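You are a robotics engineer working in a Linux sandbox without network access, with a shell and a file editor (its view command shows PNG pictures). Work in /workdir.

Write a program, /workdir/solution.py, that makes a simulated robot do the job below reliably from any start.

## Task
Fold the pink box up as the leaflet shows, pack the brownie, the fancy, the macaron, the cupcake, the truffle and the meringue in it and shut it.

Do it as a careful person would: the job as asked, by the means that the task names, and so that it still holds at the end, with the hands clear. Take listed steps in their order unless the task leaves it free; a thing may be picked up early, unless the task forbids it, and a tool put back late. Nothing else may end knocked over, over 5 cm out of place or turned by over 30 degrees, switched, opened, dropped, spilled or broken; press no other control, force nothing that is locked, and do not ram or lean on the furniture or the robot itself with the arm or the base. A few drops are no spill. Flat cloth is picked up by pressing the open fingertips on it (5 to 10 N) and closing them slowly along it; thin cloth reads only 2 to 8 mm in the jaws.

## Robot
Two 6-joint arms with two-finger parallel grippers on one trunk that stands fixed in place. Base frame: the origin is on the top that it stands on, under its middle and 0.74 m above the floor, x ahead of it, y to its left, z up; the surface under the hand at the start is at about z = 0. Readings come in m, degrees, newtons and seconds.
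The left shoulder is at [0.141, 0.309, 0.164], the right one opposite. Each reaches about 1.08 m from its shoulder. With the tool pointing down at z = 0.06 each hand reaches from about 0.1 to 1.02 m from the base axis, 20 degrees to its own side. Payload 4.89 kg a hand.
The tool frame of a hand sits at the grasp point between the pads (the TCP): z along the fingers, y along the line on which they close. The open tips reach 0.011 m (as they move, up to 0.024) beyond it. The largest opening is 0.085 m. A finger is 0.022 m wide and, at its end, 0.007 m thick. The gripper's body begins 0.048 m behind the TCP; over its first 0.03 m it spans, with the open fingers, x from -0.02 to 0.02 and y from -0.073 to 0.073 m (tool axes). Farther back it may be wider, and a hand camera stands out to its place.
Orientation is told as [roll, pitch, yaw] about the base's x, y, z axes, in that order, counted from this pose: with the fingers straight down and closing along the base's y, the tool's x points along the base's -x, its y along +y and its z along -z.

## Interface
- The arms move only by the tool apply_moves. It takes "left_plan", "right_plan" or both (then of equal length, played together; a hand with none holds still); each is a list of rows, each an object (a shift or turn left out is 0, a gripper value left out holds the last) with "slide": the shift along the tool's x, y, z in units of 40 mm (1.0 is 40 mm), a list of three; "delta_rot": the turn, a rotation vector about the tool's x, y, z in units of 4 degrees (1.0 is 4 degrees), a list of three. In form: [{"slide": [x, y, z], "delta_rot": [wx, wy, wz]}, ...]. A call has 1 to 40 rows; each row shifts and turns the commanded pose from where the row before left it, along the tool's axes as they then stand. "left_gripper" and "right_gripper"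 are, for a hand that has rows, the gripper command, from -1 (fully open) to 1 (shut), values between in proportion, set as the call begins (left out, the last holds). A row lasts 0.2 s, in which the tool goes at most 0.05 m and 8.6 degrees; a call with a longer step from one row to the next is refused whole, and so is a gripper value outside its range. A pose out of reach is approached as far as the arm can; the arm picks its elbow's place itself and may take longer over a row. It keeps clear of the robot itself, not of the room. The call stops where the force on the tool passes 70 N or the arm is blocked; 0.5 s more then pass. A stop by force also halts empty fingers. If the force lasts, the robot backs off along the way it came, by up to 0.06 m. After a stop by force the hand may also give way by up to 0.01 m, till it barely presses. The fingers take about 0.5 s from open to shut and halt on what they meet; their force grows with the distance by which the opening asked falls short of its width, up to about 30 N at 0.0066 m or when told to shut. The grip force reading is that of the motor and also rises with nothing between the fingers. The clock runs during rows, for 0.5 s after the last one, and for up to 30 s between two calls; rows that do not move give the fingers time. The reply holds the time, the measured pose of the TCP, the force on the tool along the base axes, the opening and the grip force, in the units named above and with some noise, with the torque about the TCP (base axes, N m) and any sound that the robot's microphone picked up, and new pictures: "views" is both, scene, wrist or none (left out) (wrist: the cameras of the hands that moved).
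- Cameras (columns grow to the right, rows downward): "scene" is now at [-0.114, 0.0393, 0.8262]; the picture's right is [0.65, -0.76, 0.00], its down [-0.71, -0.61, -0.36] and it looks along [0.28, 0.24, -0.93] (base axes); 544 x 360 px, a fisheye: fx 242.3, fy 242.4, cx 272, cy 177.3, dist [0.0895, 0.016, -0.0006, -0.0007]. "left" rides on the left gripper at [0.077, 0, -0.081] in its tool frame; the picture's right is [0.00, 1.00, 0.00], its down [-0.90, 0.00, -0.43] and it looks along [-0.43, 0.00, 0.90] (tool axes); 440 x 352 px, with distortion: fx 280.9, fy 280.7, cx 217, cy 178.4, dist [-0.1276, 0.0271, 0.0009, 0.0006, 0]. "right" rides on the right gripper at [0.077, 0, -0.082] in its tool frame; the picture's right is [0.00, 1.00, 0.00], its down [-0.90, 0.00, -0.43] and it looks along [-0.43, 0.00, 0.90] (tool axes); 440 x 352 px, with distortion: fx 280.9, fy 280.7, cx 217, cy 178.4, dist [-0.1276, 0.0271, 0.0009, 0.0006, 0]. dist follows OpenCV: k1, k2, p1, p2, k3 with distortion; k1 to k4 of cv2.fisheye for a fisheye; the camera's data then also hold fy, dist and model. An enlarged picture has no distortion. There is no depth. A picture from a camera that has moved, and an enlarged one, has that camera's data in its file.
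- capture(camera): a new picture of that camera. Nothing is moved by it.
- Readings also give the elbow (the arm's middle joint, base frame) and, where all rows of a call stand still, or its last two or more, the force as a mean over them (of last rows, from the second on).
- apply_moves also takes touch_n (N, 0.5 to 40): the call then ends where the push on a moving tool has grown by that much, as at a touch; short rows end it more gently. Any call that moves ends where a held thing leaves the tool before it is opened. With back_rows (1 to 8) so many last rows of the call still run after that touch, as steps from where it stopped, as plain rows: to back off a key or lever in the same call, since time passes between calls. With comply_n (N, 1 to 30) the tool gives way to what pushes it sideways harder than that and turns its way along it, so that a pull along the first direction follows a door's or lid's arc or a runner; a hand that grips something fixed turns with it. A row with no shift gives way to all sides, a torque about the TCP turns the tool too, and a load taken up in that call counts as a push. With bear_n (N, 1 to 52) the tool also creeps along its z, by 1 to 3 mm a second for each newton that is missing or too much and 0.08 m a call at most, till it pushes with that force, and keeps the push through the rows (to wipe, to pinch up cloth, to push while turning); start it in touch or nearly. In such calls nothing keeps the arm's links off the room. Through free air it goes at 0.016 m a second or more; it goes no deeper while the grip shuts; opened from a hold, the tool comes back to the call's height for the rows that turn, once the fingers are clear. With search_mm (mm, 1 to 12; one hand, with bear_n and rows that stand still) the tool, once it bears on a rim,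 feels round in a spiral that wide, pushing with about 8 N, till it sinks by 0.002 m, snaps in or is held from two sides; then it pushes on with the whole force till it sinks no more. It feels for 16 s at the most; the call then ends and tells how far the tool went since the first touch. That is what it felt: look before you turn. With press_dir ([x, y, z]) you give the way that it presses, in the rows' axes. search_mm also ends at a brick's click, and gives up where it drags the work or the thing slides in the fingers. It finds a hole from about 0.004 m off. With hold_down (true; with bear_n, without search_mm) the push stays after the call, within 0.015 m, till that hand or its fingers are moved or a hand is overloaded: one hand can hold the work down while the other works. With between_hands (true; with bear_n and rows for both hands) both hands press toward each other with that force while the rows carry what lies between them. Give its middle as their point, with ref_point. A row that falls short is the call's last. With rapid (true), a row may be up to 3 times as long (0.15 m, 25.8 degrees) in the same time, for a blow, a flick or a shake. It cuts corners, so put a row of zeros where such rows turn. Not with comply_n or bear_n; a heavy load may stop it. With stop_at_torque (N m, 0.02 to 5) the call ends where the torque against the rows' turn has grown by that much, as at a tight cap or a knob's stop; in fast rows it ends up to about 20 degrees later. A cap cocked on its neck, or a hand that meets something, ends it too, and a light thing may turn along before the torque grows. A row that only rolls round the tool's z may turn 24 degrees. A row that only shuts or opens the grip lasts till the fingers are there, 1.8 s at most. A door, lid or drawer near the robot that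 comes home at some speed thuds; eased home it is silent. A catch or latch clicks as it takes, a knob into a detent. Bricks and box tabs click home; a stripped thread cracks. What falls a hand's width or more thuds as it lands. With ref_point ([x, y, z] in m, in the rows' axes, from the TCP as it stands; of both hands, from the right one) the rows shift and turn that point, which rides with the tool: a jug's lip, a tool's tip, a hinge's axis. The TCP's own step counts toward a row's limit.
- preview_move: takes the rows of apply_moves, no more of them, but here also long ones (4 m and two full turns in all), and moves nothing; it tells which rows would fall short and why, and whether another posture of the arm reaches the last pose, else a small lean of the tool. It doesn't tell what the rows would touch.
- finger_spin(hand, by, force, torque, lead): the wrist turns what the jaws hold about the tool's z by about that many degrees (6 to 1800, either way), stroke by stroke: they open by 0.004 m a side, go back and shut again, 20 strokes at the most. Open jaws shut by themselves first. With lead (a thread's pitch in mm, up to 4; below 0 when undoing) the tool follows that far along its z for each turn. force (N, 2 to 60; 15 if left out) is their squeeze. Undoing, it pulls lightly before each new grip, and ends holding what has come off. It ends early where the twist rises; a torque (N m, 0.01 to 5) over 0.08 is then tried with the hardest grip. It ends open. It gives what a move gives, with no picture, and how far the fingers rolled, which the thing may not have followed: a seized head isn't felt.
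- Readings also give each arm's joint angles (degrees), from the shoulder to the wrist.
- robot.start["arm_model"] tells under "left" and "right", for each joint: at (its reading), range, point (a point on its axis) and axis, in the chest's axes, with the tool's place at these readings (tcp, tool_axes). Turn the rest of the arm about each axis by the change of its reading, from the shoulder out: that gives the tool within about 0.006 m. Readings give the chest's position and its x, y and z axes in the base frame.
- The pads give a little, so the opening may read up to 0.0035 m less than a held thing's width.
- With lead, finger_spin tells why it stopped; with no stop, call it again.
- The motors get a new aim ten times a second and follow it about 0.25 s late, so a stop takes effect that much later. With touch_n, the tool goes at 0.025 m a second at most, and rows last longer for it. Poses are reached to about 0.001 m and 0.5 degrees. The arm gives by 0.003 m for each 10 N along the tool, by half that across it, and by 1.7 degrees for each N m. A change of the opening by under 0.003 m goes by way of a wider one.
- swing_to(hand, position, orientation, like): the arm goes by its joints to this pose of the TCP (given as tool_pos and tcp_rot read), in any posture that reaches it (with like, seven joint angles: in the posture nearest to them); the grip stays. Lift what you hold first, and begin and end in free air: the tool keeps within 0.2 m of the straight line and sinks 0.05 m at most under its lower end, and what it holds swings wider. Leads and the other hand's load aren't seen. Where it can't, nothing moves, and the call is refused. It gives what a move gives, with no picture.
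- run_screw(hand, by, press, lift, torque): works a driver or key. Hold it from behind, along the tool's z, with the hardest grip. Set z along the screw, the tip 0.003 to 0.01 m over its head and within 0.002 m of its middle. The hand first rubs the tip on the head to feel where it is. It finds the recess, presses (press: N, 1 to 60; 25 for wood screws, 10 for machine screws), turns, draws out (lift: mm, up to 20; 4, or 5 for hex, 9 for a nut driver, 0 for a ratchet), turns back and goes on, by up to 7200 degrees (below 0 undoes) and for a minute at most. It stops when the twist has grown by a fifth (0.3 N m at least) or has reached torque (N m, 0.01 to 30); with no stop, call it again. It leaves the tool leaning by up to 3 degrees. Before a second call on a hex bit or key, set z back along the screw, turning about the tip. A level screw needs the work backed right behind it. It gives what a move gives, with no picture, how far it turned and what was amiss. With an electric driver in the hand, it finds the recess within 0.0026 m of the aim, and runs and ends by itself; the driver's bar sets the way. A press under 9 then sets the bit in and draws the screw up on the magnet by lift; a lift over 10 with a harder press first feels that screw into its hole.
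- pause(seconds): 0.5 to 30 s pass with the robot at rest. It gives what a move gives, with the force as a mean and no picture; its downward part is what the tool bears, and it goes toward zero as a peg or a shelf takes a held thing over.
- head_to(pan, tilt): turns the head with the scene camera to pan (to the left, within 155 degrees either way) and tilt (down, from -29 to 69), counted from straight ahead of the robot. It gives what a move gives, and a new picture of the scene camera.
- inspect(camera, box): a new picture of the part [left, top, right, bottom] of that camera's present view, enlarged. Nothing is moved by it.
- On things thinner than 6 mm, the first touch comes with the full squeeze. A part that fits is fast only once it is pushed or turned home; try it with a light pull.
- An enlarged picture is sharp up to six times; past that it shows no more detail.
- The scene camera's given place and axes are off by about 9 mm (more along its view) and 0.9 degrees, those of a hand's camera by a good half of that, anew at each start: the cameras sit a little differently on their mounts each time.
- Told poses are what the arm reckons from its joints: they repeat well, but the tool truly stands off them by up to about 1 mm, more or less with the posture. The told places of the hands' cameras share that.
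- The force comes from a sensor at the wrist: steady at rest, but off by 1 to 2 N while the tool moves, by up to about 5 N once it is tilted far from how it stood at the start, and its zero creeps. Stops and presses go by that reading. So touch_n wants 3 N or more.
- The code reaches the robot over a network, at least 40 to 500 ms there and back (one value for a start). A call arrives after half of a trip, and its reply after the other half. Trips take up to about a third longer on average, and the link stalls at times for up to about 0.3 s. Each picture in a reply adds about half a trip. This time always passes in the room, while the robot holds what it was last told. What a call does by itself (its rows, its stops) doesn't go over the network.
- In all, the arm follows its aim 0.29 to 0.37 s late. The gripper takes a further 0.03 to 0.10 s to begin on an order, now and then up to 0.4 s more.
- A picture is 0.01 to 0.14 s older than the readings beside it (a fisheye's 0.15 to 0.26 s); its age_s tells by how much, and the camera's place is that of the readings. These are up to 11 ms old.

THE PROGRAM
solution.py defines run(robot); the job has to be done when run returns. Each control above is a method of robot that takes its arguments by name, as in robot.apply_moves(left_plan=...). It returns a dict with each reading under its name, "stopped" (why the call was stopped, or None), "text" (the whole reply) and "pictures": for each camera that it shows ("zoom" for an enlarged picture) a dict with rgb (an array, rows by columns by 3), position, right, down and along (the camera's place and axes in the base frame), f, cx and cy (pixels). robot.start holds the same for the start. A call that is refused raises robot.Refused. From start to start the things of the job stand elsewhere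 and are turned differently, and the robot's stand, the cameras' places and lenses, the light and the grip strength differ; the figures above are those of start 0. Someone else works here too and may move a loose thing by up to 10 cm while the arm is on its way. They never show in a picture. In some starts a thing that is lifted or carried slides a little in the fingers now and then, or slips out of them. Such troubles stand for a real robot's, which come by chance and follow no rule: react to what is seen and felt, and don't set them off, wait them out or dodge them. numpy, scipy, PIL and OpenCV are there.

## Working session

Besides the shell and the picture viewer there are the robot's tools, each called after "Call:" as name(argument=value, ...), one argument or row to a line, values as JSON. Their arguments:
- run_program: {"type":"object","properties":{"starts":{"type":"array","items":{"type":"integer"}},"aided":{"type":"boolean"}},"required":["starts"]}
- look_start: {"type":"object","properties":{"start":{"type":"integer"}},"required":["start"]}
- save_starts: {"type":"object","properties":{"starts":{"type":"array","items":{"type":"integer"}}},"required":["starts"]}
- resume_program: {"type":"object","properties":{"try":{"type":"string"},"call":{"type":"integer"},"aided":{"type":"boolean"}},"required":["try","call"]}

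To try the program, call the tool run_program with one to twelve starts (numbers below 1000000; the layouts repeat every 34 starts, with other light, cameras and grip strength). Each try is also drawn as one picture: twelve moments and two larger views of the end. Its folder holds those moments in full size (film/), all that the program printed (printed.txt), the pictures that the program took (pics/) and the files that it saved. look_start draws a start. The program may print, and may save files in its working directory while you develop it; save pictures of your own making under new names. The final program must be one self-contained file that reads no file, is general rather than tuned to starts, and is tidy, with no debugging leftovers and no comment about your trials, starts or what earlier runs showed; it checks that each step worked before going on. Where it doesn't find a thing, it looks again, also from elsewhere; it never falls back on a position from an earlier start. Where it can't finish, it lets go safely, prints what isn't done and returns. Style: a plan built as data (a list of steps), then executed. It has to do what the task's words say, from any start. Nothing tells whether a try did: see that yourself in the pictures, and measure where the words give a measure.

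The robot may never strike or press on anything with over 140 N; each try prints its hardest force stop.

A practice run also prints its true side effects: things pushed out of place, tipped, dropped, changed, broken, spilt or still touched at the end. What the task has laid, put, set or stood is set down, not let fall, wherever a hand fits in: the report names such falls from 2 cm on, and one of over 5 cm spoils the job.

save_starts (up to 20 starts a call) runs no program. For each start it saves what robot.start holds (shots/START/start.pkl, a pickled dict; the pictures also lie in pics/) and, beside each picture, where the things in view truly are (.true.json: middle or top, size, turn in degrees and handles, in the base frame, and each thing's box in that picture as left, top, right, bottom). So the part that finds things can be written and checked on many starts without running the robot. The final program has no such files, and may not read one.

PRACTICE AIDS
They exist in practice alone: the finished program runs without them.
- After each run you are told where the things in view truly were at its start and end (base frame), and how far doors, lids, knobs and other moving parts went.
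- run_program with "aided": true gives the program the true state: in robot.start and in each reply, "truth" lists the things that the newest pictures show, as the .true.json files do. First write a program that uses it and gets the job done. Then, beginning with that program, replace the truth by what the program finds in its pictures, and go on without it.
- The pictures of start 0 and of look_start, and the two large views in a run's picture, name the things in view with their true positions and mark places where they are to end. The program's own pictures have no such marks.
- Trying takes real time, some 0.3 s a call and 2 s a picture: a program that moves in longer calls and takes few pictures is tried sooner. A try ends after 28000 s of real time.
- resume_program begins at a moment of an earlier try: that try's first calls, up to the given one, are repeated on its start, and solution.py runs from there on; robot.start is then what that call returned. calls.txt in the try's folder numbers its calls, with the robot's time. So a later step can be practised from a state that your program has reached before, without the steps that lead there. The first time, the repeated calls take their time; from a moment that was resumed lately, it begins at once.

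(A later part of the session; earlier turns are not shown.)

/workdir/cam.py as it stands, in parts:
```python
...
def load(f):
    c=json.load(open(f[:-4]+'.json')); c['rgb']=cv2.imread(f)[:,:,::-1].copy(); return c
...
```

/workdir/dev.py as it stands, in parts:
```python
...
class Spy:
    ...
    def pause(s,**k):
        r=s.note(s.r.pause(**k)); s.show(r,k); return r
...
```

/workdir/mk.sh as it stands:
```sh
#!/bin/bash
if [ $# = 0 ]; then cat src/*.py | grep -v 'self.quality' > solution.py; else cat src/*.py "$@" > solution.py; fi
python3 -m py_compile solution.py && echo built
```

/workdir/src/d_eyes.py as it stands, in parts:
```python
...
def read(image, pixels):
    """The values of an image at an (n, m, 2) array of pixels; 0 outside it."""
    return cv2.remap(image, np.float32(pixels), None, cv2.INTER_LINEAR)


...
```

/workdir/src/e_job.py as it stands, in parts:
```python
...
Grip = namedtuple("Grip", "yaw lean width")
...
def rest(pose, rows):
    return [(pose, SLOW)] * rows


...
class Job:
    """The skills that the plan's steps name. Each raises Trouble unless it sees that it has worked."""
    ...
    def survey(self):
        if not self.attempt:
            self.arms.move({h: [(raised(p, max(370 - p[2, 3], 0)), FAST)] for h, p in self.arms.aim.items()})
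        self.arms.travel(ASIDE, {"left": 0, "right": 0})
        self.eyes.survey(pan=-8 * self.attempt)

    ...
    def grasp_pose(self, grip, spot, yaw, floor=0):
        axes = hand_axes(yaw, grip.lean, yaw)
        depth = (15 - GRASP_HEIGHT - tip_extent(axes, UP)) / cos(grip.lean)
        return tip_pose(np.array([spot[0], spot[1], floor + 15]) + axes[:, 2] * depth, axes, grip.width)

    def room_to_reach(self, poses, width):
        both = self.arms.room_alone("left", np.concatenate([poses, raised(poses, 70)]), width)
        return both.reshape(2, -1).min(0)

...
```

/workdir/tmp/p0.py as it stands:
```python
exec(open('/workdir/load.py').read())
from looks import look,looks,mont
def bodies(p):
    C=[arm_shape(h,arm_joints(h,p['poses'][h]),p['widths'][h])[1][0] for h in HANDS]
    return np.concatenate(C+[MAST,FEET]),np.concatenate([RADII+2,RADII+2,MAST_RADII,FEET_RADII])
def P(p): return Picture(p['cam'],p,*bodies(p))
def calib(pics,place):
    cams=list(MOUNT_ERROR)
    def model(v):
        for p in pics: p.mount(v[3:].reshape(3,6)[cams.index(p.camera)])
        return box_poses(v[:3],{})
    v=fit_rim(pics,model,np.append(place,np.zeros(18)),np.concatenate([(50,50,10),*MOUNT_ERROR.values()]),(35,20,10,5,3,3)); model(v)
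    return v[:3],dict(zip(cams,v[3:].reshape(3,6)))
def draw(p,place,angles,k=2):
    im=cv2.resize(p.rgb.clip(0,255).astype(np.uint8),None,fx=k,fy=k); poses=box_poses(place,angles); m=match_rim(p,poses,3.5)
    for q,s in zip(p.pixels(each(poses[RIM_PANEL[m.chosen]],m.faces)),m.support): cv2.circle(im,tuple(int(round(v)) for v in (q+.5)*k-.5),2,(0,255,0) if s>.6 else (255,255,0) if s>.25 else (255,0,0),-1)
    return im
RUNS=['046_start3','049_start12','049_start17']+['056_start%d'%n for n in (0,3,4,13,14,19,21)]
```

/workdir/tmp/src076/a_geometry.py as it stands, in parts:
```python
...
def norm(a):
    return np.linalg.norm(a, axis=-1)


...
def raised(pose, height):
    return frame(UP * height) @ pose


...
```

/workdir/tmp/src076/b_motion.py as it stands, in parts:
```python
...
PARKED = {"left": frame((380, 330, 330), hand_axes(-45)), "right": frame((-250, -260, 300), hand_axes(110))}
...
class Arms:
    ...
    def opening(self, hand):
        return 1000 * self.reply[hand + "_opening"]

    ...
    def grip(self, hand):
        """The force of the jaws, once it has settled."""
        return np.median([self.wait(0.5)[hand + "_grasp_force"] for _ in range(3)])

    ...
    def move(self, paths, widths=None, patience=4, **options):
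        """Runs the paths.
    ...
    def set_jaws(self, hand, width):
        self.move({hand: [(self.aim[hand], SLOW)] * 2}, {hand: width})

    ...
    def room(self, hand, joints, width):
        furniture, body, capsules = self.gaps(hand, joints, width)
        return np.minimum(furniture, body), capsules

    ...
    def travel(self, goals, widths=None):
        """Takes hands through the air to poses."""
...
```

```bash
cd /workdir && python3 - <<'EOF'
import pickle
for n in (2,66,67,68,69,71,73,74,75,76,77):
    d=pickle.load(open(f'runs/076_start110/look{n:03d}.pkl','rb'))
    print(n,d['tag'],round(d['t']),d['truth'].get('brownie'), d['pics'][-1]['poses']['left'][:3,2:].T.round(2).tolist())
EOF
cat looks.py | head -30; cat tmp/q4.py
```

```text
2 survey 72 {'name': 'brownie', 'centre': [0.112, 0.189, 0.011], 'size': [0.046, 0.034, 0.022], 'yaw': 94.0, 'tilt': 0, 'foot_top_z': [0.0, 0.022]} [[0.0, -0.0, -1.0], [228.8, 759.6, 380.3]]
66 sweet 606 {'name': 'brownie', 'centre': [0.112, 0.189, 0.011], 'size': [0.046, 0.034, 0.022], 'yaw': 94.0, 'tilt': 0, 'foot_top_z': [0.0, 0.022]} [[-0.01, 0.2, -0.98], [115.1, 187.0, 96.7]]
67 sweet 609 {'name': 'brownie', 'centre': [0.112, 0.189, 0.011], 'size': [0.046, 0.034, 0.022], 'yaw': 94.0, 'tilt': 0, 'foot_top_z': [0.0, 0.022]} [[-0.01, 0.21, -0.98], [114.4, 185.9, 52.8]]
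68 sweet 614 {'name': 'brownie', 'centre': [0.112, 0.189, 0.011], 'size': [0.046, 0.034, 0.022], 'yaw': 94.0, 'tilt': 0, 'foot_top_z': [0.0, 0.022]} [[-0.01, 0.21, -0.98], [114.4, 185.9, 26.1]]
69 survey 638 {'name': 'brownie', 'centre': [0.113, 0.189, 0.011], 'size': [0.046, 0.034, 0.022], 'yaw': 94.0, 'tilt': 0, 'foot_top_z': [0.0, 0.022]} [[0.0, -0.0, -1.0], [229.7, 760.2, 380.6]]
71 sweet 649 {'name': 'brownie', 'centre': [0.113, 0.189, 0.011], 'size': [0.046, 0.034, 0.022], 'yaw': 94.0, 'tilt': 0, 'foot_top_z': [0.0, 0.022]} [[-0.34, -0.02, -0.94], [120.2, 191.1, 96.9]]
73 sweet 658 {'name': 'brownie', 'centre': [0.113, 0.189, 0.011], 'size': [0.046, 0.034, 0.022], 'yaw': 94.0, 'tilt': 0, 'foot_top_z': [0.0, 0.022]} [[-0.34, -0.03, -0.94], [115.6, 189.0, 27.8]]
74 held 674 {'name': 'brownie', 'centre': [0.112, 0.189, 0.023], 'size': [0.046, 0.034, 0.022], 'yaw': 95.0, 'tilt': 0, 'foot_top_z': [0.012, 0.034]} [[-0.34, -0.03, -0.94], [115.3, 188.7, 41.3]]
75 box 679 {'name': 'brownie', 'centre': [0.099, -0.144, 0.083], 'size': [0.046, 0.034, 0.022], 'yaw': 90.0, 'tilt': 0, 'foot_top_z': [0.072, 0.094]} [[-0.34, 0.0, -0.94], [102.5, -144.7, 103.4]]
76 held 681 {'name': 'brownie', 'centre': [0.099, -0.144, 0.082], 'size': [0.046, 0.034, 0.022], 'yaw': 90.0, 'tilt': 0, 'foot_top_z': [0.071, 0.093]} [[-0.34, 0.0, -0.94], [102.5, -144.7, 103.4]]
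77 sweet 691 {'name': 'brownie', 'centre': [0.099, -0.145, 0.013], 'size': [0.046, 0.034, 0.022], 'yaw': 90.0, 'tilt': 0, 'foot_top_z': [0.002, 0.024]} [[-0.34, 0.0, -0.94], [102.5, -144.6, 103.8]]
import pickle,glob,cv2,numpy as np
def look(run,n):
    d=pickle.load(open(glob.glob(f'/workdir/runs/{run}/look{n:03d}.pkl')[0],'rb'))
    for p in d['pics']: p['rgb']=cv2.imdecode(p['rgb'],1)
    if 'mounts' in d: d['mounts']={k:np.append(v,np.zeros(9-len(v))) for k,v in d['mounts'].items()}
    return d
def looks(run): return [look(run,int(f[-7:-4])) for f in sorted(glob.glob(f'/workdir/runs/{run}/look*.pkl'))]
def mont(ims,cols,out='/workdir/tmp/m.png',w=None):
    if w: ims=[cv2.resize(i,None,fx=w/i.shape[1],fy=w/i.shape[1],interpolation=cv2.INTER_AREA) for i in ims]
    H=max(i.shape[0] for i in ims);W=max(i.shape[1] for i in ims); M=np.zeros(((len(ims)+cols-1)//cols*H,cols*W,3),np.uint8)
    for k,i in enumerate(ims): M[k//cols*H:k//cols*H+i.shape[0],k%cols*W:k%cols*W+i.shape[1]]=i if i.ndim==3 else i[...,None]
    cv2.imwrite(out,M[...,::-1])
exec(open('/workdir/tmp/p0.py').read()); ims=[]; true=lambda t:np.array([t['centre'][0]*1000,t['centre'][1]*1000,t['yaw']])
for a in sys.argv[1:]:
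    if '_' in a: r=a; continue
    d=look(r,int(a)); n=d['name']; p=P(d['pics'][0]).mount(d['mounts']['left']); S=Sighting(n,p,d['tables']['left']); t=d['truth'].get(n); T=true(t) if t else d.get('guess',d['pics'][0]['poses']['left'][:3,3]); pl,m=S.search(T,100,lambda q:q[:,0]>-999)
    pose=raised(on_table(*T),t['foot_top_z'][0]*1000 if t else 0); print(a,n,pl,round(m,2),T,round(S.merit(pose),2)); im=np.uint8(p.rgb)
    for q,col in ((pose,(0,255,0)),(on_table(*pl) if m else pose,(255,0,0))): cv2.polylines(im,[np.int32(np.round(cv2.convexHull(np.float32(p.pixels(carry(q,S.body))))[:,0]))],True,col)
    ims+=[im,np.uint8(255*np.dstack([S.layers[2],S.layers[1],S.layers[1]]).clip(0,1))]
mont(ims,4)
```

```bash
cd /workdir && cat > e22.py <<'EOF'

def run(robot):
    R=Spy(robot,True); job=Job(R); A=job.arms; E=job.eyes; job.survey(); R.show=lambda r,k:None
    print('S',A.grip('left'))
    def close(w):
        for s in (8,3.2,0): A.set_jaws('left',w+s)
        return R.pause(seconds=.5)['left_grasp_force']
    name='brownie'
    def where():
        R.capture(camera='left'); t=R.T[name]; return np.array([t['centre'][0]*1000,t['centre'][1]*1000,t['yaw']])
    for turn_,h in ((90,0),(0,5),(0,0)):
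        w=46 if turn_ else 34
        for _ in range(3):
            p=where()
            gs=[Grip(p[2]+turn_+a,l,w) for a in (0,180) for l in (0,12,-12,20,-20,30,-30,40,-40)]
            poses=np.array([job.grasp_pose(x,p,x.yaw) for x in gs]); room=job.room_to_reach(poses,60); i=np.argmax(np.minimum(room,25)-[abs(x.lean)/10 for x in gs])
            g,pose=gs[i],raised(poses[i],h)
            if room[i]<10: break
            A.travel({**PARKED,'left':raised(pose,70)},{'left':g.width+18}); A.move({'left':[(raised(pose,42),10)]*3})
            if norm(where()-p)<2: break
        if room[i]<10: continue
        A.move({'left':[(pose,10)]}); fs=[]
        for i in range(26):
            fs.append(close(w-(2.7 if i%3==2 else 1.7)))
            if len(fs)>1 and i%3==1 and max(fs[-2:])<.15: break
        print(turn_,h,g.lean,*[f'{f:.1f}'.lstrip('0') for f in fs])
        A.move({'left':rest(pose,2)+[(raised(pose,70),20)]},{'left':g.width+18})
EOF
./mk.sh dev.py e22.py
```

```text
built
```

Call:
run_program(
  starts=[46,52,71,76,110,112],
  aided=true,
)

```text
start 46: the program ran to its end; ended at 256 s after 168 calls; force stops 0; side effects: none; picture: runs/080_start46/film.png
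truly, at the start (base frame, m): pink box middle [0.053, -0.201, 0.001], turned 143.0 degrees; brownie middle [0.491, 0.07, 0.011], turned -133.0 degrees; pink box inside top [0.052, -0.202, 0.002], turned 143.0 degrees; fancy middle [0.054, 0.222, 0.012], turned -143.0 degrees; macaron middle [0.271, 0.167, 0.012], turned 96.0 degrees; cupcake middle [0.486, 0.461, 0.018], turned 132.0 degrees; truffle middle [0.375, 0.184, 0.013], turned 108.0 degrees; meringue middle [0.36, 0.376, 0.016], turned -93.0 degrees; leaflet middle [0.383, -0.267, 0.133], turned -96.0 degrees; pink box left front ear middle [0.218, -0.193, 0.001], turned to -0.0 degrees (shut 90.0, open 0.0); pink box inner wall middle [0.151, -0.072, 0.001], turned to -0.0 degrees (shut 90.0, open 0.0); pink box wall top middle [0.134, -0.094, 0.001], turned to -0.0 degrees (shut 90.0, open 0.0)
truly, at the end (base frame, m): pink box middle [0.053, -0.201, 0.001], turned 143.0 degrees; brownie middle [0.49, 0.07, 0.011], turned -133.0 degrees; pink box inside top [0.052, -0.202, 0.002], turned 143.0 degrees; fancy middle [0.054, 0.222, 0.012], turned -143.0 degrees; macaron middle [0.271, 0.167, 0.012], turned 96.0 degrees; truffle middle [0.375, 0.184, 0.013], turned 108.0 degrees; meringue middle [0.36, 0.376, 0.016], turned -93.0 degrees; pink box right lid wing middle [-0.169, -0.297, 0.001], turned to 0.0 degrees (shut 90.0, open 0.0); pink box right back ear middle [-0.112, -0.207, 0.001], turned to 0.0 degrees (shut 90.0, open 0.0); leaflet middle [0.383, -0.267, 0.133], turned -96.0 degrees; pink box lid middle [-0.074, -0.366, 0.001], turned to 0.0 degrees (shut 90.0, open 0.0); pink box lid flap middle [-0.133, -0.444, 0.001], turned to 0.0 degrees (shut 90.0, open 0.0); pink box inner wall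 middle [0.151, -0.072, 0.001], turned to -0.0 degrees (shut 90.0, open 0.0); pink box back wall middle [-0.012, -0.285, 0.001], turned to -0.0 degrees (shut 90.0, open 0.0); pink box right side middle [-0.048, -0.124, 0.001], turned to 0.0 degrees (shut 90.0, open 0.0); pink box left front ear middle [0.218, -0.193, 0.001], turned to -0.0 degrees (shut 90.0, open 0.0)
truly, parts that move: pink box left front ear turns from 90 (shut) to 0 (open) degrees: -0 at the start, -0 to -0 on the way, -0 at the end; pink box inner wall turns from 90 (shut) to 0 (open) degrees: -0 at the start, -0 to -0 on the way, -0 at the end; pink box wall top turns from 90 (shut) to 0 (open) degrees: -0 at the start, -0 to -0 on the way, -0 at the end; pink box right lid wing turns from 90 (shut) to 0 (open) degrees: 0 at the start, 0 to 0 on the way, 0 at the end; pink box right back ear turns from 90 (shut) to 0 (open) degrees: 0 at the start, 0 to 0 on the way, 0 at the end; pink box lid turns from 90 (shut) to 0 (open) degrees: 0 at the start, 0 to 0 on the way, 0 at the end; pink box lid flap turns from 90 (shut) to 0 (open) degrees: 0 at the start, 0 to 0 on the way, 0 at the end; pink box back wall turns from 90 (shut) to 0 (open) degrees: -0 at the start, -0 to -0 on the way, -0 at the end
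S 35.3
90 0 0 1.3 1.1 1.0 .7 .8 1.6 .4 1.0 1.6 1.3 .9 .6 1.1 1.2 1.6 1.2 .9 .2 1.1 1.0 1.1 .3 .3 1.4 .9 .3
0 5 0 1.9 1.2 1.2 .0 .0
0 0 0 .1 .0

start 52: the program ran to its end; ended at 236 s after 191 calls; force stops 0; side effects: none; picture: runs/080_start52/film.png
truly, at the start (base frame, m): pink box middle [0.092, -0.182, 0.001], turned -172.0 degrees; brownie middle [0.228, 0.225, 0.011], turned 176.0 degrees; pink box inside top [0.093, -0.183, 0.002], turned -172.0 degrees; fancy middle [0.067, 0.112, 0.012], turned 93.0 degrees; macaron middle [0.28, 0.151, 0.012], turned -132.0 degrees; cupcake middle [0.401, 0.09, 0.018], turned -172.0 degrees; truffle middle [0.423, 0.311, 0.013], turned 19.0 degrees; meringue middle [0.359, 0.429, 0.016], turned -18.0 degrees; leaflet middle [0.446, -0.232, 0.133], turned -83.0 degrees; pink box left front ear middle [0.203, -0.059, 0.001], turned to -0.0 degrees (shut 90.0, open 0.0); plug middle [0.25, 0.34, 0.014], turned -168.0 degrees; pink box left side middle [0.218, -0.164, 0.001], turned to 0.0 degrees (shut 90.0, open 0.0)
truly, at the end (base frame, m): pink box middle [0.092, -0.182, 0.001], turned -172.0 degrees; brownie middle [0.227, 0.223, 0.011], turned 176.0 degrees; pink box inside top [0.093, -0.183, 0.002], turned -172.0 degrees; fancy middle [0.067, 0.112, 0.012], turned 93.0 degrees; macaron middle [0.28, 0.151, 0.012], turned -132.0 degrees; cupcake middle [0.401, 0.09, 0.018], turned -172.0 degrees; plug middle [0.25, 0.34, 0.014], turned -168.0 degrees; pink box left front ear middle [0.203, -0.059, 0.001], turned to -0.0 degrees (shut 90.0, open 0.0); pink box inner wall middle [0.07, -0.021, 0.001], turned to -0.0 degrees (shut 90.0, open 0.0); pink box wall top middle [0.073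, -0.049, 0.001], turned to -0.0 degrees (shut 90.0, open 0.0); pink box front wall middle [0.077, -0.077, 0.001], turned to -0.0 degrees (shut 90.0, open 0.0); pink box right side middle [-0.033, -0.2, 0.001], turned to 0.0 degrees (shut 90.0, open 0.0); pink box right back ear middle [-0.018, -0.304, 0.001], turned to 0.0 degrees (shut 90.0, open 0.0); pink box right front ear middle [-0.048, -0.094, 0.001], turned to -0.0 degrees (shut 90.0, open 0.0); pink box left side middle [0.218, -0.164, 0.001], turned to 0.0 degrees (shut 90.0, open 0.0); pink box right lid wing middle [0.005, -0.408, 0.001], turned to 0.0 degrees (shut 90.0, open 0.0)
truly, parts that move: pink box left front ear turns from 90 (shut) to 0 (open) degrees: -0 at the start, -0 to -0 on the way, -0 at the end; pink box left side turns from 90 (shut) to 0 (open) degrees: 0 at the start, 0 to 0 on the way, 0 at the end; pink box right side turns from 90 (shut) to 0 (open) degrees: 0 at the start, 0 to 0 on the way, 0 at the end; pink box right back ear turns from 90 (shut) to 0 (open) degrees: 0 at the start, 0 to 0 on the way, 0 at the end; pink box right front ear turns from 90 (shut) to 0 (open) degrees: -0 at the start, -0 to -0 on the way, -0 at the end; pink box right lid wing turns from 90 (shut) to 0 (open) degrees: 0 at the start, 0 to 0 on the way, 0 at the end; pink box inner wall turns from 90 (shut) to 0 (open) degrees: -0 at the start, -0 to -0 on the way, -0 at the end; pink box wall top turns from 90 (shut) to 0 (open) degrees: -0 at the start, -0 to -0 on the way, -0 at the end
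S 35.5
90 0 0 1.0 1.4 1.3 .8 1.1 2.1 .7 .7 1.3 .9 .6 .8 2.1 1.5 1.0 1.8 1.3 1.2 1.3 1.5 1.7 1.0 1.6 1.5 1.0 1.1
0 5 0 1.7 2.4 1.3 1.2 .3 .7 .2 .1 .5 .1 .0
0 0 0 .0 .0

start 71: the program ran to its end; ended at 343 s after 214 calls; force stops 0; side effects: none; picture: runs/080_start71/film.png
truly, at the start (base frame, m): pink box middle [0.152, -0.25, 0.001], turned 178.0 degrees; brownie middle [0.348, 0.095, 0.011], turned -62.0 degrees; pink box inside top [0.152, -0.251, 0.002], turned 178.0 degrees; fancy middle [0.019, 0.157, 0.012], turned -146.0 degrees; macaron middle [0.381, 0.004, 0.012], turned 34.0 degrees; cupcake middle [0.42, 0.401, 0.018], turned -161.0 degrees; meringue middle [0.462, 0.159, 0.016], turned -152.0 degrees; leaflet middle [0.443, -0.281, 0.133], turned -104.0 degrees; pink box left front ear middle [0.283, -0.149, 0.001], turned to -0.0 degrees (shut 90.0, open 0.0)
truly, at the end (base frame, m): pink box middle [0.152, -0.25, 0.001], turned 178.0 degrees; brownie middle [0.348, 0.095, 0.011], turned -62.0 degrees; pink box inside top [0.152, -0.251, 0.002], turned 178.0 degrees; fancy middle [0.019, 0.157, 0.012], turned -146.0 degrees; macaron middle [0.381, 0.004, 0.012], turned 34.0 degrees; cupcake middle [0.42, 0.401, 0.018], turned -161.0 degrees; truffle middle [0.148, 0.302, 0.013], turned -97.0 degrees; meringue middle [0.462, 0.159, 0.016], turned -152.0 degrees; pink box left front ear middle [0.283, -0.149, 0.001], turned to -0.0 degrees (shut 90.0, open 0.0); plug middle [0.25, 0.34, 0.014], turned -168.0 degrees; pink box inner wall middle [0.159, -0.088, 0.001], turned to -0.0 degrees (shut 90.0, open 0.0); pink box wall top middle [0.158, -0.116, 0.001], turned to -0.0 degrees (shut 90.0, open 0.0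); pink box front wall middle [0.156, -0.144, 0.001], turned to -0.0 degrees (shut 90.0, open 0.0); pink box left side middle [0.279, -0.255, 0.001], turned to 0.0 degrees (shut 90.0, open 0.0); leaflet middle [0.443, -0.281, 0.133], turned -104.0 degrees; pink box right front ear middle [0.03, -0.138, 0.001], turned to -0.0 degrees (shut 90.0, open 0.0)
truly, parts that move: pink box left front ear turns from 90 (shut) to 0 (open) degrees: -0 at the start, -0 to -0 on the way, -0 at the end; pink box right side turns from 90 (shut) to 0 (open) degrees: 0 at the start, 0 to 0 on the way, 0 at the end; pink box right front ear turns from 90 (shut) to 0 (open) degrees: -0 at the start, -0 to -0 on the way, -0 at the end; pink box right back ear turns from 90 (shut) to 0 (open) degrees: 0 at the start, 0 to 0 on the way, 0 at the end; pink box inner wall turns from 90 (shut) to 0 (open) degrees: -0 at the start, -0 to -0 on the way, -0 at the end; pink box wall top turns from 90 (shut) to 0 (open) degrees: -0 at the start, -0 to -0 on the way, -0 at the end; pink box front wall turns from 90 (shut) to 0 (open) degrees: -0 at the start, -0 to -0 on the way, -0 at the end; pink box left side turns from 90 (shut) to 0 (open) degrees: 0 at the start, 0 to 0 on the way, 0 at the end
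S 35.5
90 0 0 1.2 1.0 .9 1.0 1.2 1.3 1.0 1.2 1.8 .8 1.4 1.7 1.3 1.4 1.8 1.4 1.3 1.2 1.0 1.2 1.2 .6 1.3 1.2 1.0 1.1
0 5 0 1.6 1.6 1.7 .9 .1 1.5 1.0 1.1 1.3 .2 1.5 1.9 .0 .0
0 0 0 .2 .2 1.7 .1 .1

start 76: the program ran to its end; ended at 254 s after 189 calls; force stops 0; side effects: none; picture: runs/080_start76/film.png
truly, at the start (base frame, m): pink box middle [0.054, -0.177, 0.001], turned 173.0 degrees; brownie middle [0.112, 0.189, 0.011], turned 94.0 degrees; pink box inside top [0.054, -0.178, 0.002], turned 173.0 degrees; fancy middle [0.416, 0.036, 0.012], turned 150.0 degrees; macaron middle [0.286, 0.035, 0.012], turned -124.0 degrees; cupcake middle [0.571, 0.273, 0.018], turned 173.0 degrees; truffle middle [0.48, 0.365, 0.013], turned 57.0 degrees; meringue middle [0.393, 0.193, 0.016], turned -8.0 degrees; leaflet middle [0.446, -0.24, 0.133], turned -79.0 degrees; plug middle [0.25, 0.34, 0.014], turned -168.0 degrees; pink box left front ear middle [0.192, -0.086, 0.001], turned to -0.0 degrees (shut 90.0, open 0.0)
truly, at the end (base frame, m): pink box middle [0.054, -0.177, 0.001], turned 173.0 degrees; brownie middle [0.114, 0.19, 0.011], turned 94.0 degrees; pink box inside top [0.054, -0.178, 0.002], turned 173.0 degrees; fancy middle [0.416, 0.036, 0.012], turned 150.0 degrees; macaron middle [0.286, 0.035, 0.012], turned -124.0 degrees; cupcake middle [0.571, 0.273, 0.018], turned 173.0 degrees; truffle middle [0.48, 0.365, 0.013], turned 57.0 degrees; meringue middle [0.393, 0.193, 0.016], turned -8.0 degrees; plug middle [0.25, 0.34, 0.014], turned -168.0 degrees; pink box inner wall middle [0.073, -0.016, 0.001], turned to -0.0 degrees (shut 90.0, open 0.0); pink box wall top middle [0.07, -0.044, 0.001], turned to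 -0.0 degrees (shut 90.0, open 0.0); pink box front wall middle [0.067, -0.072, 0.001], turned to -0.0 degrees (shut 90.0, open 0.0); pink box left front ear middle [0.192, -0.086, 0.001], turned to -0.0 degrees (shut 90.0, open 0.0); pink box right front ear middle [-0.059, -0.056, 0.001], turned to -0.0 degrees (shut 90.0, open 0.0); pink box right back ear middle [-0.085, -0.265, 0.001], turned to 0.0 degrees (shut 90.0, open 0.0); pink box right lid wing middle [-0.089, -0.372, 0.001], turned to 0.0 degrees (shut 90.0, open 0.0)
truly, parts that move: pink box left front ear turns from 90 (shut) to 0 (open) degrees: -0 at the start, -0 to -0 on the way, -0 at the end; pink box right back ear turns from 90 (shut) to 0 (open) degrees: 0 at the start, 0 to 0 on the way, 0 at the end; pink box right lid wing turns from 90 (shut) to 0 (open) degrees: 0 at the start, 0 to 0 on the way, 0 at the end; pink box right side turns from 90 (shut) to 0 (open) degrees: 0 at the start, 0 to 0 on the way, 0 at the end; pink box right front ear turns from 90 (shut) to 0 (open) degrees: -0 at the start, -0 to -0 on the way, -0 at the end; pink box back wall turns from 90 (shut) to 0 (open) degrees: -0 at the start, -0 to -0 on the way, -0 at the end; pink box lid turns from 90 (shut) to 0 (open) degrees: 0 at the start, 0 to 0 on the way, 0 at the end; pink box inner wall turns from 90 (shut) to 0 (open) degrees: -0 at the start, -0 to -0 on the way, -0 at the end
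S 35.4
90 0 -12 .9 1.4 1.9 1.8 .6 .8 1.1 .9 .9 .9 1.0 1.3 .5 1.2 1.1 .9 .5 1.0 1.4 1.3 1.2 .2 1.0 .7 .7 1.4
0 5 -12 1.1 1.3 .7 2.2 1.8 2.0 1.3 .0 .6 .1 .0
0 0 -12 .0 .1

start 110: the program ran to its end; ended at 262 s after 202 calls; force stops 0; side effects: none; picture: runs/080_start110/film.png
truly, at the start (base frame, m): pink box middle [0.054, -0.177, 0.001], turned 173.0 degrees; brownie middle [0.112, 0.189, 0.011], turned 94.0 degrees; pink box inside top [0.054, -0.178, 0.002], turned 173.0 degrees; fancy middle [0.416, 0.036, 0.012], turned 150.0 degrees; macaron middle [0.286, 0.035, 0.012], turned -124.0 degrees; cupcake middle [0.571, 0.273, 0.018], turned 173.0 degrees; truffle middle [0.48, 0.365, 0.013], turned 57.0 degrees; meringue middle [0.393, 0.193, 0.016], turned -8.0 degrees; leaflet middle [0.446, -0.24, 0.133], turned -79.0 degrees; plug middle [0.25, 0.34, 0.014], turned -168.0 degrees; pink box left front ear middle [0.192, -0.086, 0.001], turned to -0.0 degrees (shut 90.0, open 0.0); pink box left side middle [0.18, -0.192, 0.001], turned to 0.0 degrees (shut 90.0, open 0.0)
truly, at the end (base frame, m): pink box middle [0.054, -0.177, 0.001], turned 173.0 degrees; brownie middle [0.112, 0.191, 0.011], turned 94.0 degrees; pink box inside top [0.054, -0.178, 0.002], turned 173.0 degrees; fancy middle [0.416, 0.036, 0.012], turned 150.0 degrees; macaron middle [0.286, 0.035, 0.012], turned -124.0 degrees; cupcake middle [0.571, 0.273, 0.018], turned 173.0 degrees; truffle middle [0.48, 0.365, 0.013], turned 57.0 degrees; meringue middle [0.393, 0.193, 0.016], turned -8.0 degrees; plug middle [0.25, 0.34, 0.014], turned -168.0 degrees; pink box inner wall middle [0.073, -0.016, 0.001], turned to -0.0 degrees (shut 90.0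, open 0.0); pink box wall top middle [0.07, -0.044, 0.001], turned to -0.0 degrees (shut 90.0, open 0.0); pink box front wall middle [0.067, -0.072, 0.001], turned to -0.0 degrees (shut 90.0, open 0.0); pink box left front ear middle [0.192, -0.086, 0.001], turned to -0.0 degrees (shut 90.0, open 0.0); pink box right front ear middle [-0.059, -0.056, 0.001], turned to -0.0 degrees (shut 90.0, open 0.0); pink box right back ear middle [-0.085, -0.265, 0.001], turned to 0.0 degrees (shut 90.0, open 0.0); pink box right lid wing middle [-0.089, -0.372, 0.001], turned to 0.0 degrees (shut 90.0, open 0.0)
truly, parts that move: pink box left front ear turns from 90 (shut) to 0 (open) degrees: -0 at the start, -0 to -0 on the way, -0 at the end; pink box left side turns from 90 (shut) to 0 (open) degrees: 0 at the start, 0 to 0 on the way, 0 at the end; pink box right back ear turns from 90 (shut) to 0 (open) degrees: 0 at the start, 0 to 0 on the way, 0 at the end; pink box right lid wing turns from 90 (shut) to 0 (open) degrees: 0 at the start, 0 to 0 on the way, 0 at the end; pink box right side turns from 90 (shut) to 0 (open) degrees: 0 at the start, 0 to 0 on the way, 0 at the end; pink box right front ear turns from 90 (shut) to 0 (open) degrees: -0 at the start, -0 to -0 on the way, -0 at the end; pink box back wall turns from 90 (shut) to 0 (open) degrees: -0 at the start, -0 to -0 on the way, -0 at the end; pink box lid turns from 90 (shut) to 0 (open) degrees: 0 at the start, 0 to 0 on the way, 0 at the end
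S 30.5
90 0 -12 .9 1.3 1.0 .9 .5 1.4 .5 .5 .7 1.1 .4 1.2 .6 .8 .3 .2 .7 .9 .9 1.5 .8 1.0 .9 1.0 1.6 1.3
0 5 -12 1.7 .7 .9 .8 1.8 2.4 .8 1.6 2.5 1.2 .1 .2 .0 .1
0 0 -12 .0 .1

start 112: the program ran to its end; ended at 291 s after 237 calls; force stops 0; side effects: none; picture: runs/080_start112/film.png
truly, at the start (base frame, m): pink box middle [0.072, -0.18, 0.001], turned -170.0 degrees; brownie middle [0.48, 0.008, 0.011], turned -73.0 degrees; pink box inside top [0.072, -0.181, 0.002], turned -170.0 degrees; fancy middle [0.344, 0.028, 0.012], turned -136.0 degrees; macaron middle [0.202, 0.08, 0.012], turned 119.0 degrees; cupcake middle [0.196, 0.172, 0.018], turned 35.0 degrees; truffle middle [0.478, 0.221, 0.013], turned -1.0 degrees; meringue middle [0.408, 0.251, 0.016], turned -32.0 degrees; leaflet middle [0.421, -0.3, 0.133], turned -90.0 degrees; plug middle [0.25, 0.34, 0.014], turned -168.0 degrees; pink box left side middle [0.197, -0.158, 0.001], turned to 0.0 degrees (shut 90.0, open 0.0)
truly, at the end (base frame, m): pink box middle [0.072, -0.18, 0.001], turned -170.0 degrees; brownie middle [0.48, 0.007, 0.011], turned -73.0 degrees; pink box inside top [0.072, -0.181, 0.002], turned -170.0 degrees; fancy middle [0.344, 0.028, 0.012], turned -136.0 degrees; macaron middle [0.202, 0.08, 0.012], turned 119.0 degrees; cupcake middle [0.196, 0.172, 0.018], turned 35.0 degrees; truffle middle [0.478, 0.221, 0.013], turned -1.0 degrees; meringue middle [0.408, 0.251, 0.016], turned -32.0 degrees; leaflet middle [0.421, -0.3, 0.133], turned -90.0 degrees; pink box left front ear middle [0.178, -0.053, 0.001], turned to -0.0 degrees (shut 90.0, open 0.0); pink box left side middle [0.197, -0.158, 0.001], turned to 0.0 degrees (shut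 90.0, open 0.0); pink box right side middle [-0.053, -0.202, 0.001], turned to 0.0 degrees (shut 90.0, open 0.0); pink box right back ear middle [-0.035, -0.305, 0.001], turned to 0.0 degrees (shut 90.0, open 0.0); pink box right front ear middle [-0.071, -0.097, 0.001], turned to -0.0 degrees (shut 90.0, open 0.0); pink box left back ear middle [0.215, -0.262, 0.001], turned to 0.0 degrees (shut 90.0, open 0.0); plug middle [0.25, 0.34, 0.014], turned -168.0 degrees
truly, parts that move: pink box left side turns from 90 (shut) to 0 (open) degrees: 0 at the start, 0 to 0 on the way, 0 at the end; pink box right side turns from 90 (shut) to 0 (open) degrees: 0 at the start, 0 to 0 on the way, 0 at the end; pink box right back ear turns from 90 (shut) to 0 (open) degrees: 0 at the start, 0 to 0 on the way, 0 at the end; pink box right front ear turns from 90 (shut) to 0 (open) degrees: -0 at the start, -0 to -0 on the way, -0 at the end; pink box right lid wing turns from 90 (shut) to 0 (open) degrees: 0 at the start, 0 to 0 on the way, 0 at the end; pink box left front ear turns from 90 (shut) to 0 (open) degrees: -0 at the start, -0 to -0 on the way, -0 at the end; pink box left back ear turns from 90 (shut) to 0 (open) degrees: 0 at the start, 0 to 0 on the way, 0 at the end
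S 34.2
90 0 20 .8 1.7 2.1 1.6 1.4 1.7 .0 .5 1.3 1.0 .5 1.3 .6 .3 1.3 1.3 .8 .9 1.2 .6 .8 .9 1.0 1.2 1.2 .9
0 5 -12 .7 1.5 1.3 2.3 .9 2.4 1.2 1.3 2.6 2.1 1.1 2.2 .3 1.1 2.8 2.2 2.1 1.5 1.0 .6 1.2 .1 .0
0 0 -12 .1 .1
```

```bash
cd /workdir
awk '$2>613 && $2<693 {printf "%s:%s:%s ", $1,$2,substr($4,1,2)}' runs/076_start110/calls.txt; cat > e23.py <<'EOF'

def run(robot):
    R=Spy(robot)
    print([ (r['left_opening'],r['left_grasp_force']) for r in [R.r.pause(seconds=.5) for _ in range(3)]])
EOF
./mk.sh dev.py e23.py
```

```text
465:613.3:ap 466:614.5:pa 467:614.6:ca 468:616.2:ap 469:617.5:ap 470:619.3:ap 471:620.2:ap 472:621.4:pa 473:622.5:pa 474:623.7:pa 475:624.9:ap 476:626.0:ap 477:627.2:pa 478:628.4:pa 479:629.5:pa 480:630.9:ap 481:632.2:ap 482:633.5:ap 483:633.7:pr 484:638.1:ap 485:638.3:in 486:638.5:in 487:640.6:in 488:642.5:pr 489:648.2:ap 490:649.4:pa 491:649.6:ca 492:651.7:ap 493:652.9:pa 494:653.1:ca 495:657.0:ap 496:658.2:pa 497:658.4:ca 498:660.0:ap 499:661.3:ap 500:663.0:ap 501:663.9:ap 502:665.1:pa 503:666.3:pa 504:667.4:pa 505:668.8:ap 506:670.0:pa 507:671.1:pa 508:672.3:pa 509:673.5:pa 510:673.7:ca 511:675.2:ap 512:675.4:pr 513:677.9:ap 514:678.1:in 515:679.4:pa 516:679.5:ca 517:680.9:pa 518:681.0:ca 519:683.4:ap 520:684.7:ap 521:685.9:pa 522:687.1:pa 523:688.2:pa 524:689.8:ap 525:691.0:pa 526:691.1:ca 527:692.0:pr built
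```

Call:
resume_program(
  try="076_start110",
  call=474,
  aided=true,
)

```text
start 110: the program ran to its end; ended at 627 s after 3 calls; force stops 0; side effects: taste brownie broken; taste brownie is still touched; picture: runs/081_start110/film.png
truly, at the start (base frame, m): pink box middle [0.054, -0.177, 0.001], turned 173.0 degrees; brownie middle [0.112, 0.189, 0.011], turned 94.0 degrees; pink box inside top [0.054, -0.178, 0.002], turned 173.0 degrees; fancy middle [0.416, 0.036, 0.012], turned 150.0 degrees; macaron middle [0.286, 0.035, 0.012], turned -124.0 degrees; cupcake middle [0.571, 0.273, 0.018], turned 173.0 degrees; truffle middle [0.48, 0.365, 0.013], turned 57.0 degrees; meringue middle [0.393, 0.193, 0.016], turned -8.0 degrees; leaflet middle [0.446, -0.24, 0.133], turned -79.0 degrees; plug middle [0.25, 0.34, 0.014], turned -168.0 degrees; pink box left front ear middle [0.192, -0.086, 0.001], turned to -0.0 degrees (shut 90.0, open 0.0); pink box left side middle [0.18, -0.192, 0.001], turned to 0.0 degrees (shut 90.0, open 0.0)
truly, at the end (base frame, m): pink box middle [0.134, -0.189, 0.001], turned 90.0 degrees; pink box inside top [0.132, -0.189, 0.002], turned 90.0 degrees; fancy middle [0.416, 0.036, 0.012], turned 150.0 degrees; macaron middle [0.286, 0.035, 0.012], turned -124.0 degrees; cupcake middle [0.571, 0.273, 0.018], turned 173.0 degrees; truffle middle [0.48, 0.365, 0.013], turned 57.0 degrees; meringue middle [0.393, 0.193, 0.016], turned -8.0 degrees; plug middle [0.25, 0.34, 0.014], turned -168.0 degrees; pink box right side middle [0.134, -0.088, 0.027], turned to 90.4 degrees (shut 90.0, open 0.0); pink box lid flap middle [-0.164, -0.188, 0.018], turned to 50.0 degrees (shut 90.0,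 open 0.0); pink box right back ear middle [0.057, -0.116, 0.027], turned to 91.0 degrees (shut 90.0, open 0.0); pink box left lid wing middle [-0.078, -0.285, 0.021], turned to 92.1 degrees (shut 90.0, open 0.0); pink box right lid wing middle [-0.077, -0.092, 0.021], turned to 92.3 degrees (shut 90.0, open 0.0); pink box lid middle [-0.074, -0.188, 0.001], turned to -0.0 degrees (shut 90.0, open 0.0); pink box back wall middle [0.028, -0.189, 0.001], turned to -0.0 degrees (shut 90.0, open 0.0); pink box inner wall middle [0.208, -0.19, 0.028], turned to 89.9 degrees (shut 90.0, open 0.0)
truly, parts that move: pink box left front ear turns from 90 (shut) to 0 (open) degrees: -0 at the start, -77.3 to 158.8 on the way, 89.6 at the end; pink box left side turns from 90 (shut) to 0 (open) degrees: 0 at the start, 0 to 163.3 on the way, 90.2 at the end; pink box right back ear turns from 90 (shut) to 0 (open) degrees: 0 at the start, -78.3 to 158.8 on the way, 91 at the end; pink box right lid wing turns from 90 (shut) to 0 (open) degrees: 0 at the start, 0 to 159.4 on the way, 92.3 at the end; pink box right side turns from 90 (shut) to 0 (open) degrees: 0 at the start, 0 to 163 on the way, 90.4 at the end; pink box right front ear turns from 90 (shut) to 0 (open) degrees: -0 at the start, -76.7 to 157.9 on the way, 89.6 at the end; pink box back wall turns from 90 (shut) to 0 (open) degrees: -0 at the start, -0.4 to 0.3 on the way, -0 at the end; pink box lid turns from 90 (shut) to 0 (open) degrees: 0 at the start, -0.1 to 0.1 on the way, -0 at the end
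[(0.0313, 0.1), (0.0313, 0.1), (0.0313, 0.1)]
```

```bash
cd /workdir
python3 - <<'EOF'
s=open('e22.py').read()
s=s.replace("((90,0),(0,5),(0,0))","((90,0),)")
i=s.index("        for i in range(26)"); j=s.index("        A.move({'left':rest")
s=s[:i]+'''        for d in (2.7,3.5,4.3,5.1):
            out=[]
            for i in range(12):
                out.append(f'{close(w-d):.1f}'.lstrip('0'))
                if i%3==0:
                    A.move({'left':[(raised(pose,18),6)]}); R.pause(seconds=20); where(); z=R.T[name]['foot_top_z'][0]*1000; out[-1]+=f"(s{18-z:.0f})"
                    A.move({'left':[(raised(pose,18-z),6)]}); A.set_jaws('left',g.width+8); A.move({'left':[(pose,6)]})
            print(d,g.lean,*out,'o',round(A.opening('left'),1))
'''+s[j:]
open('e24.py','w').write(s)
EOF
./mk.sh dev.py e24.py
```

```text
built
```

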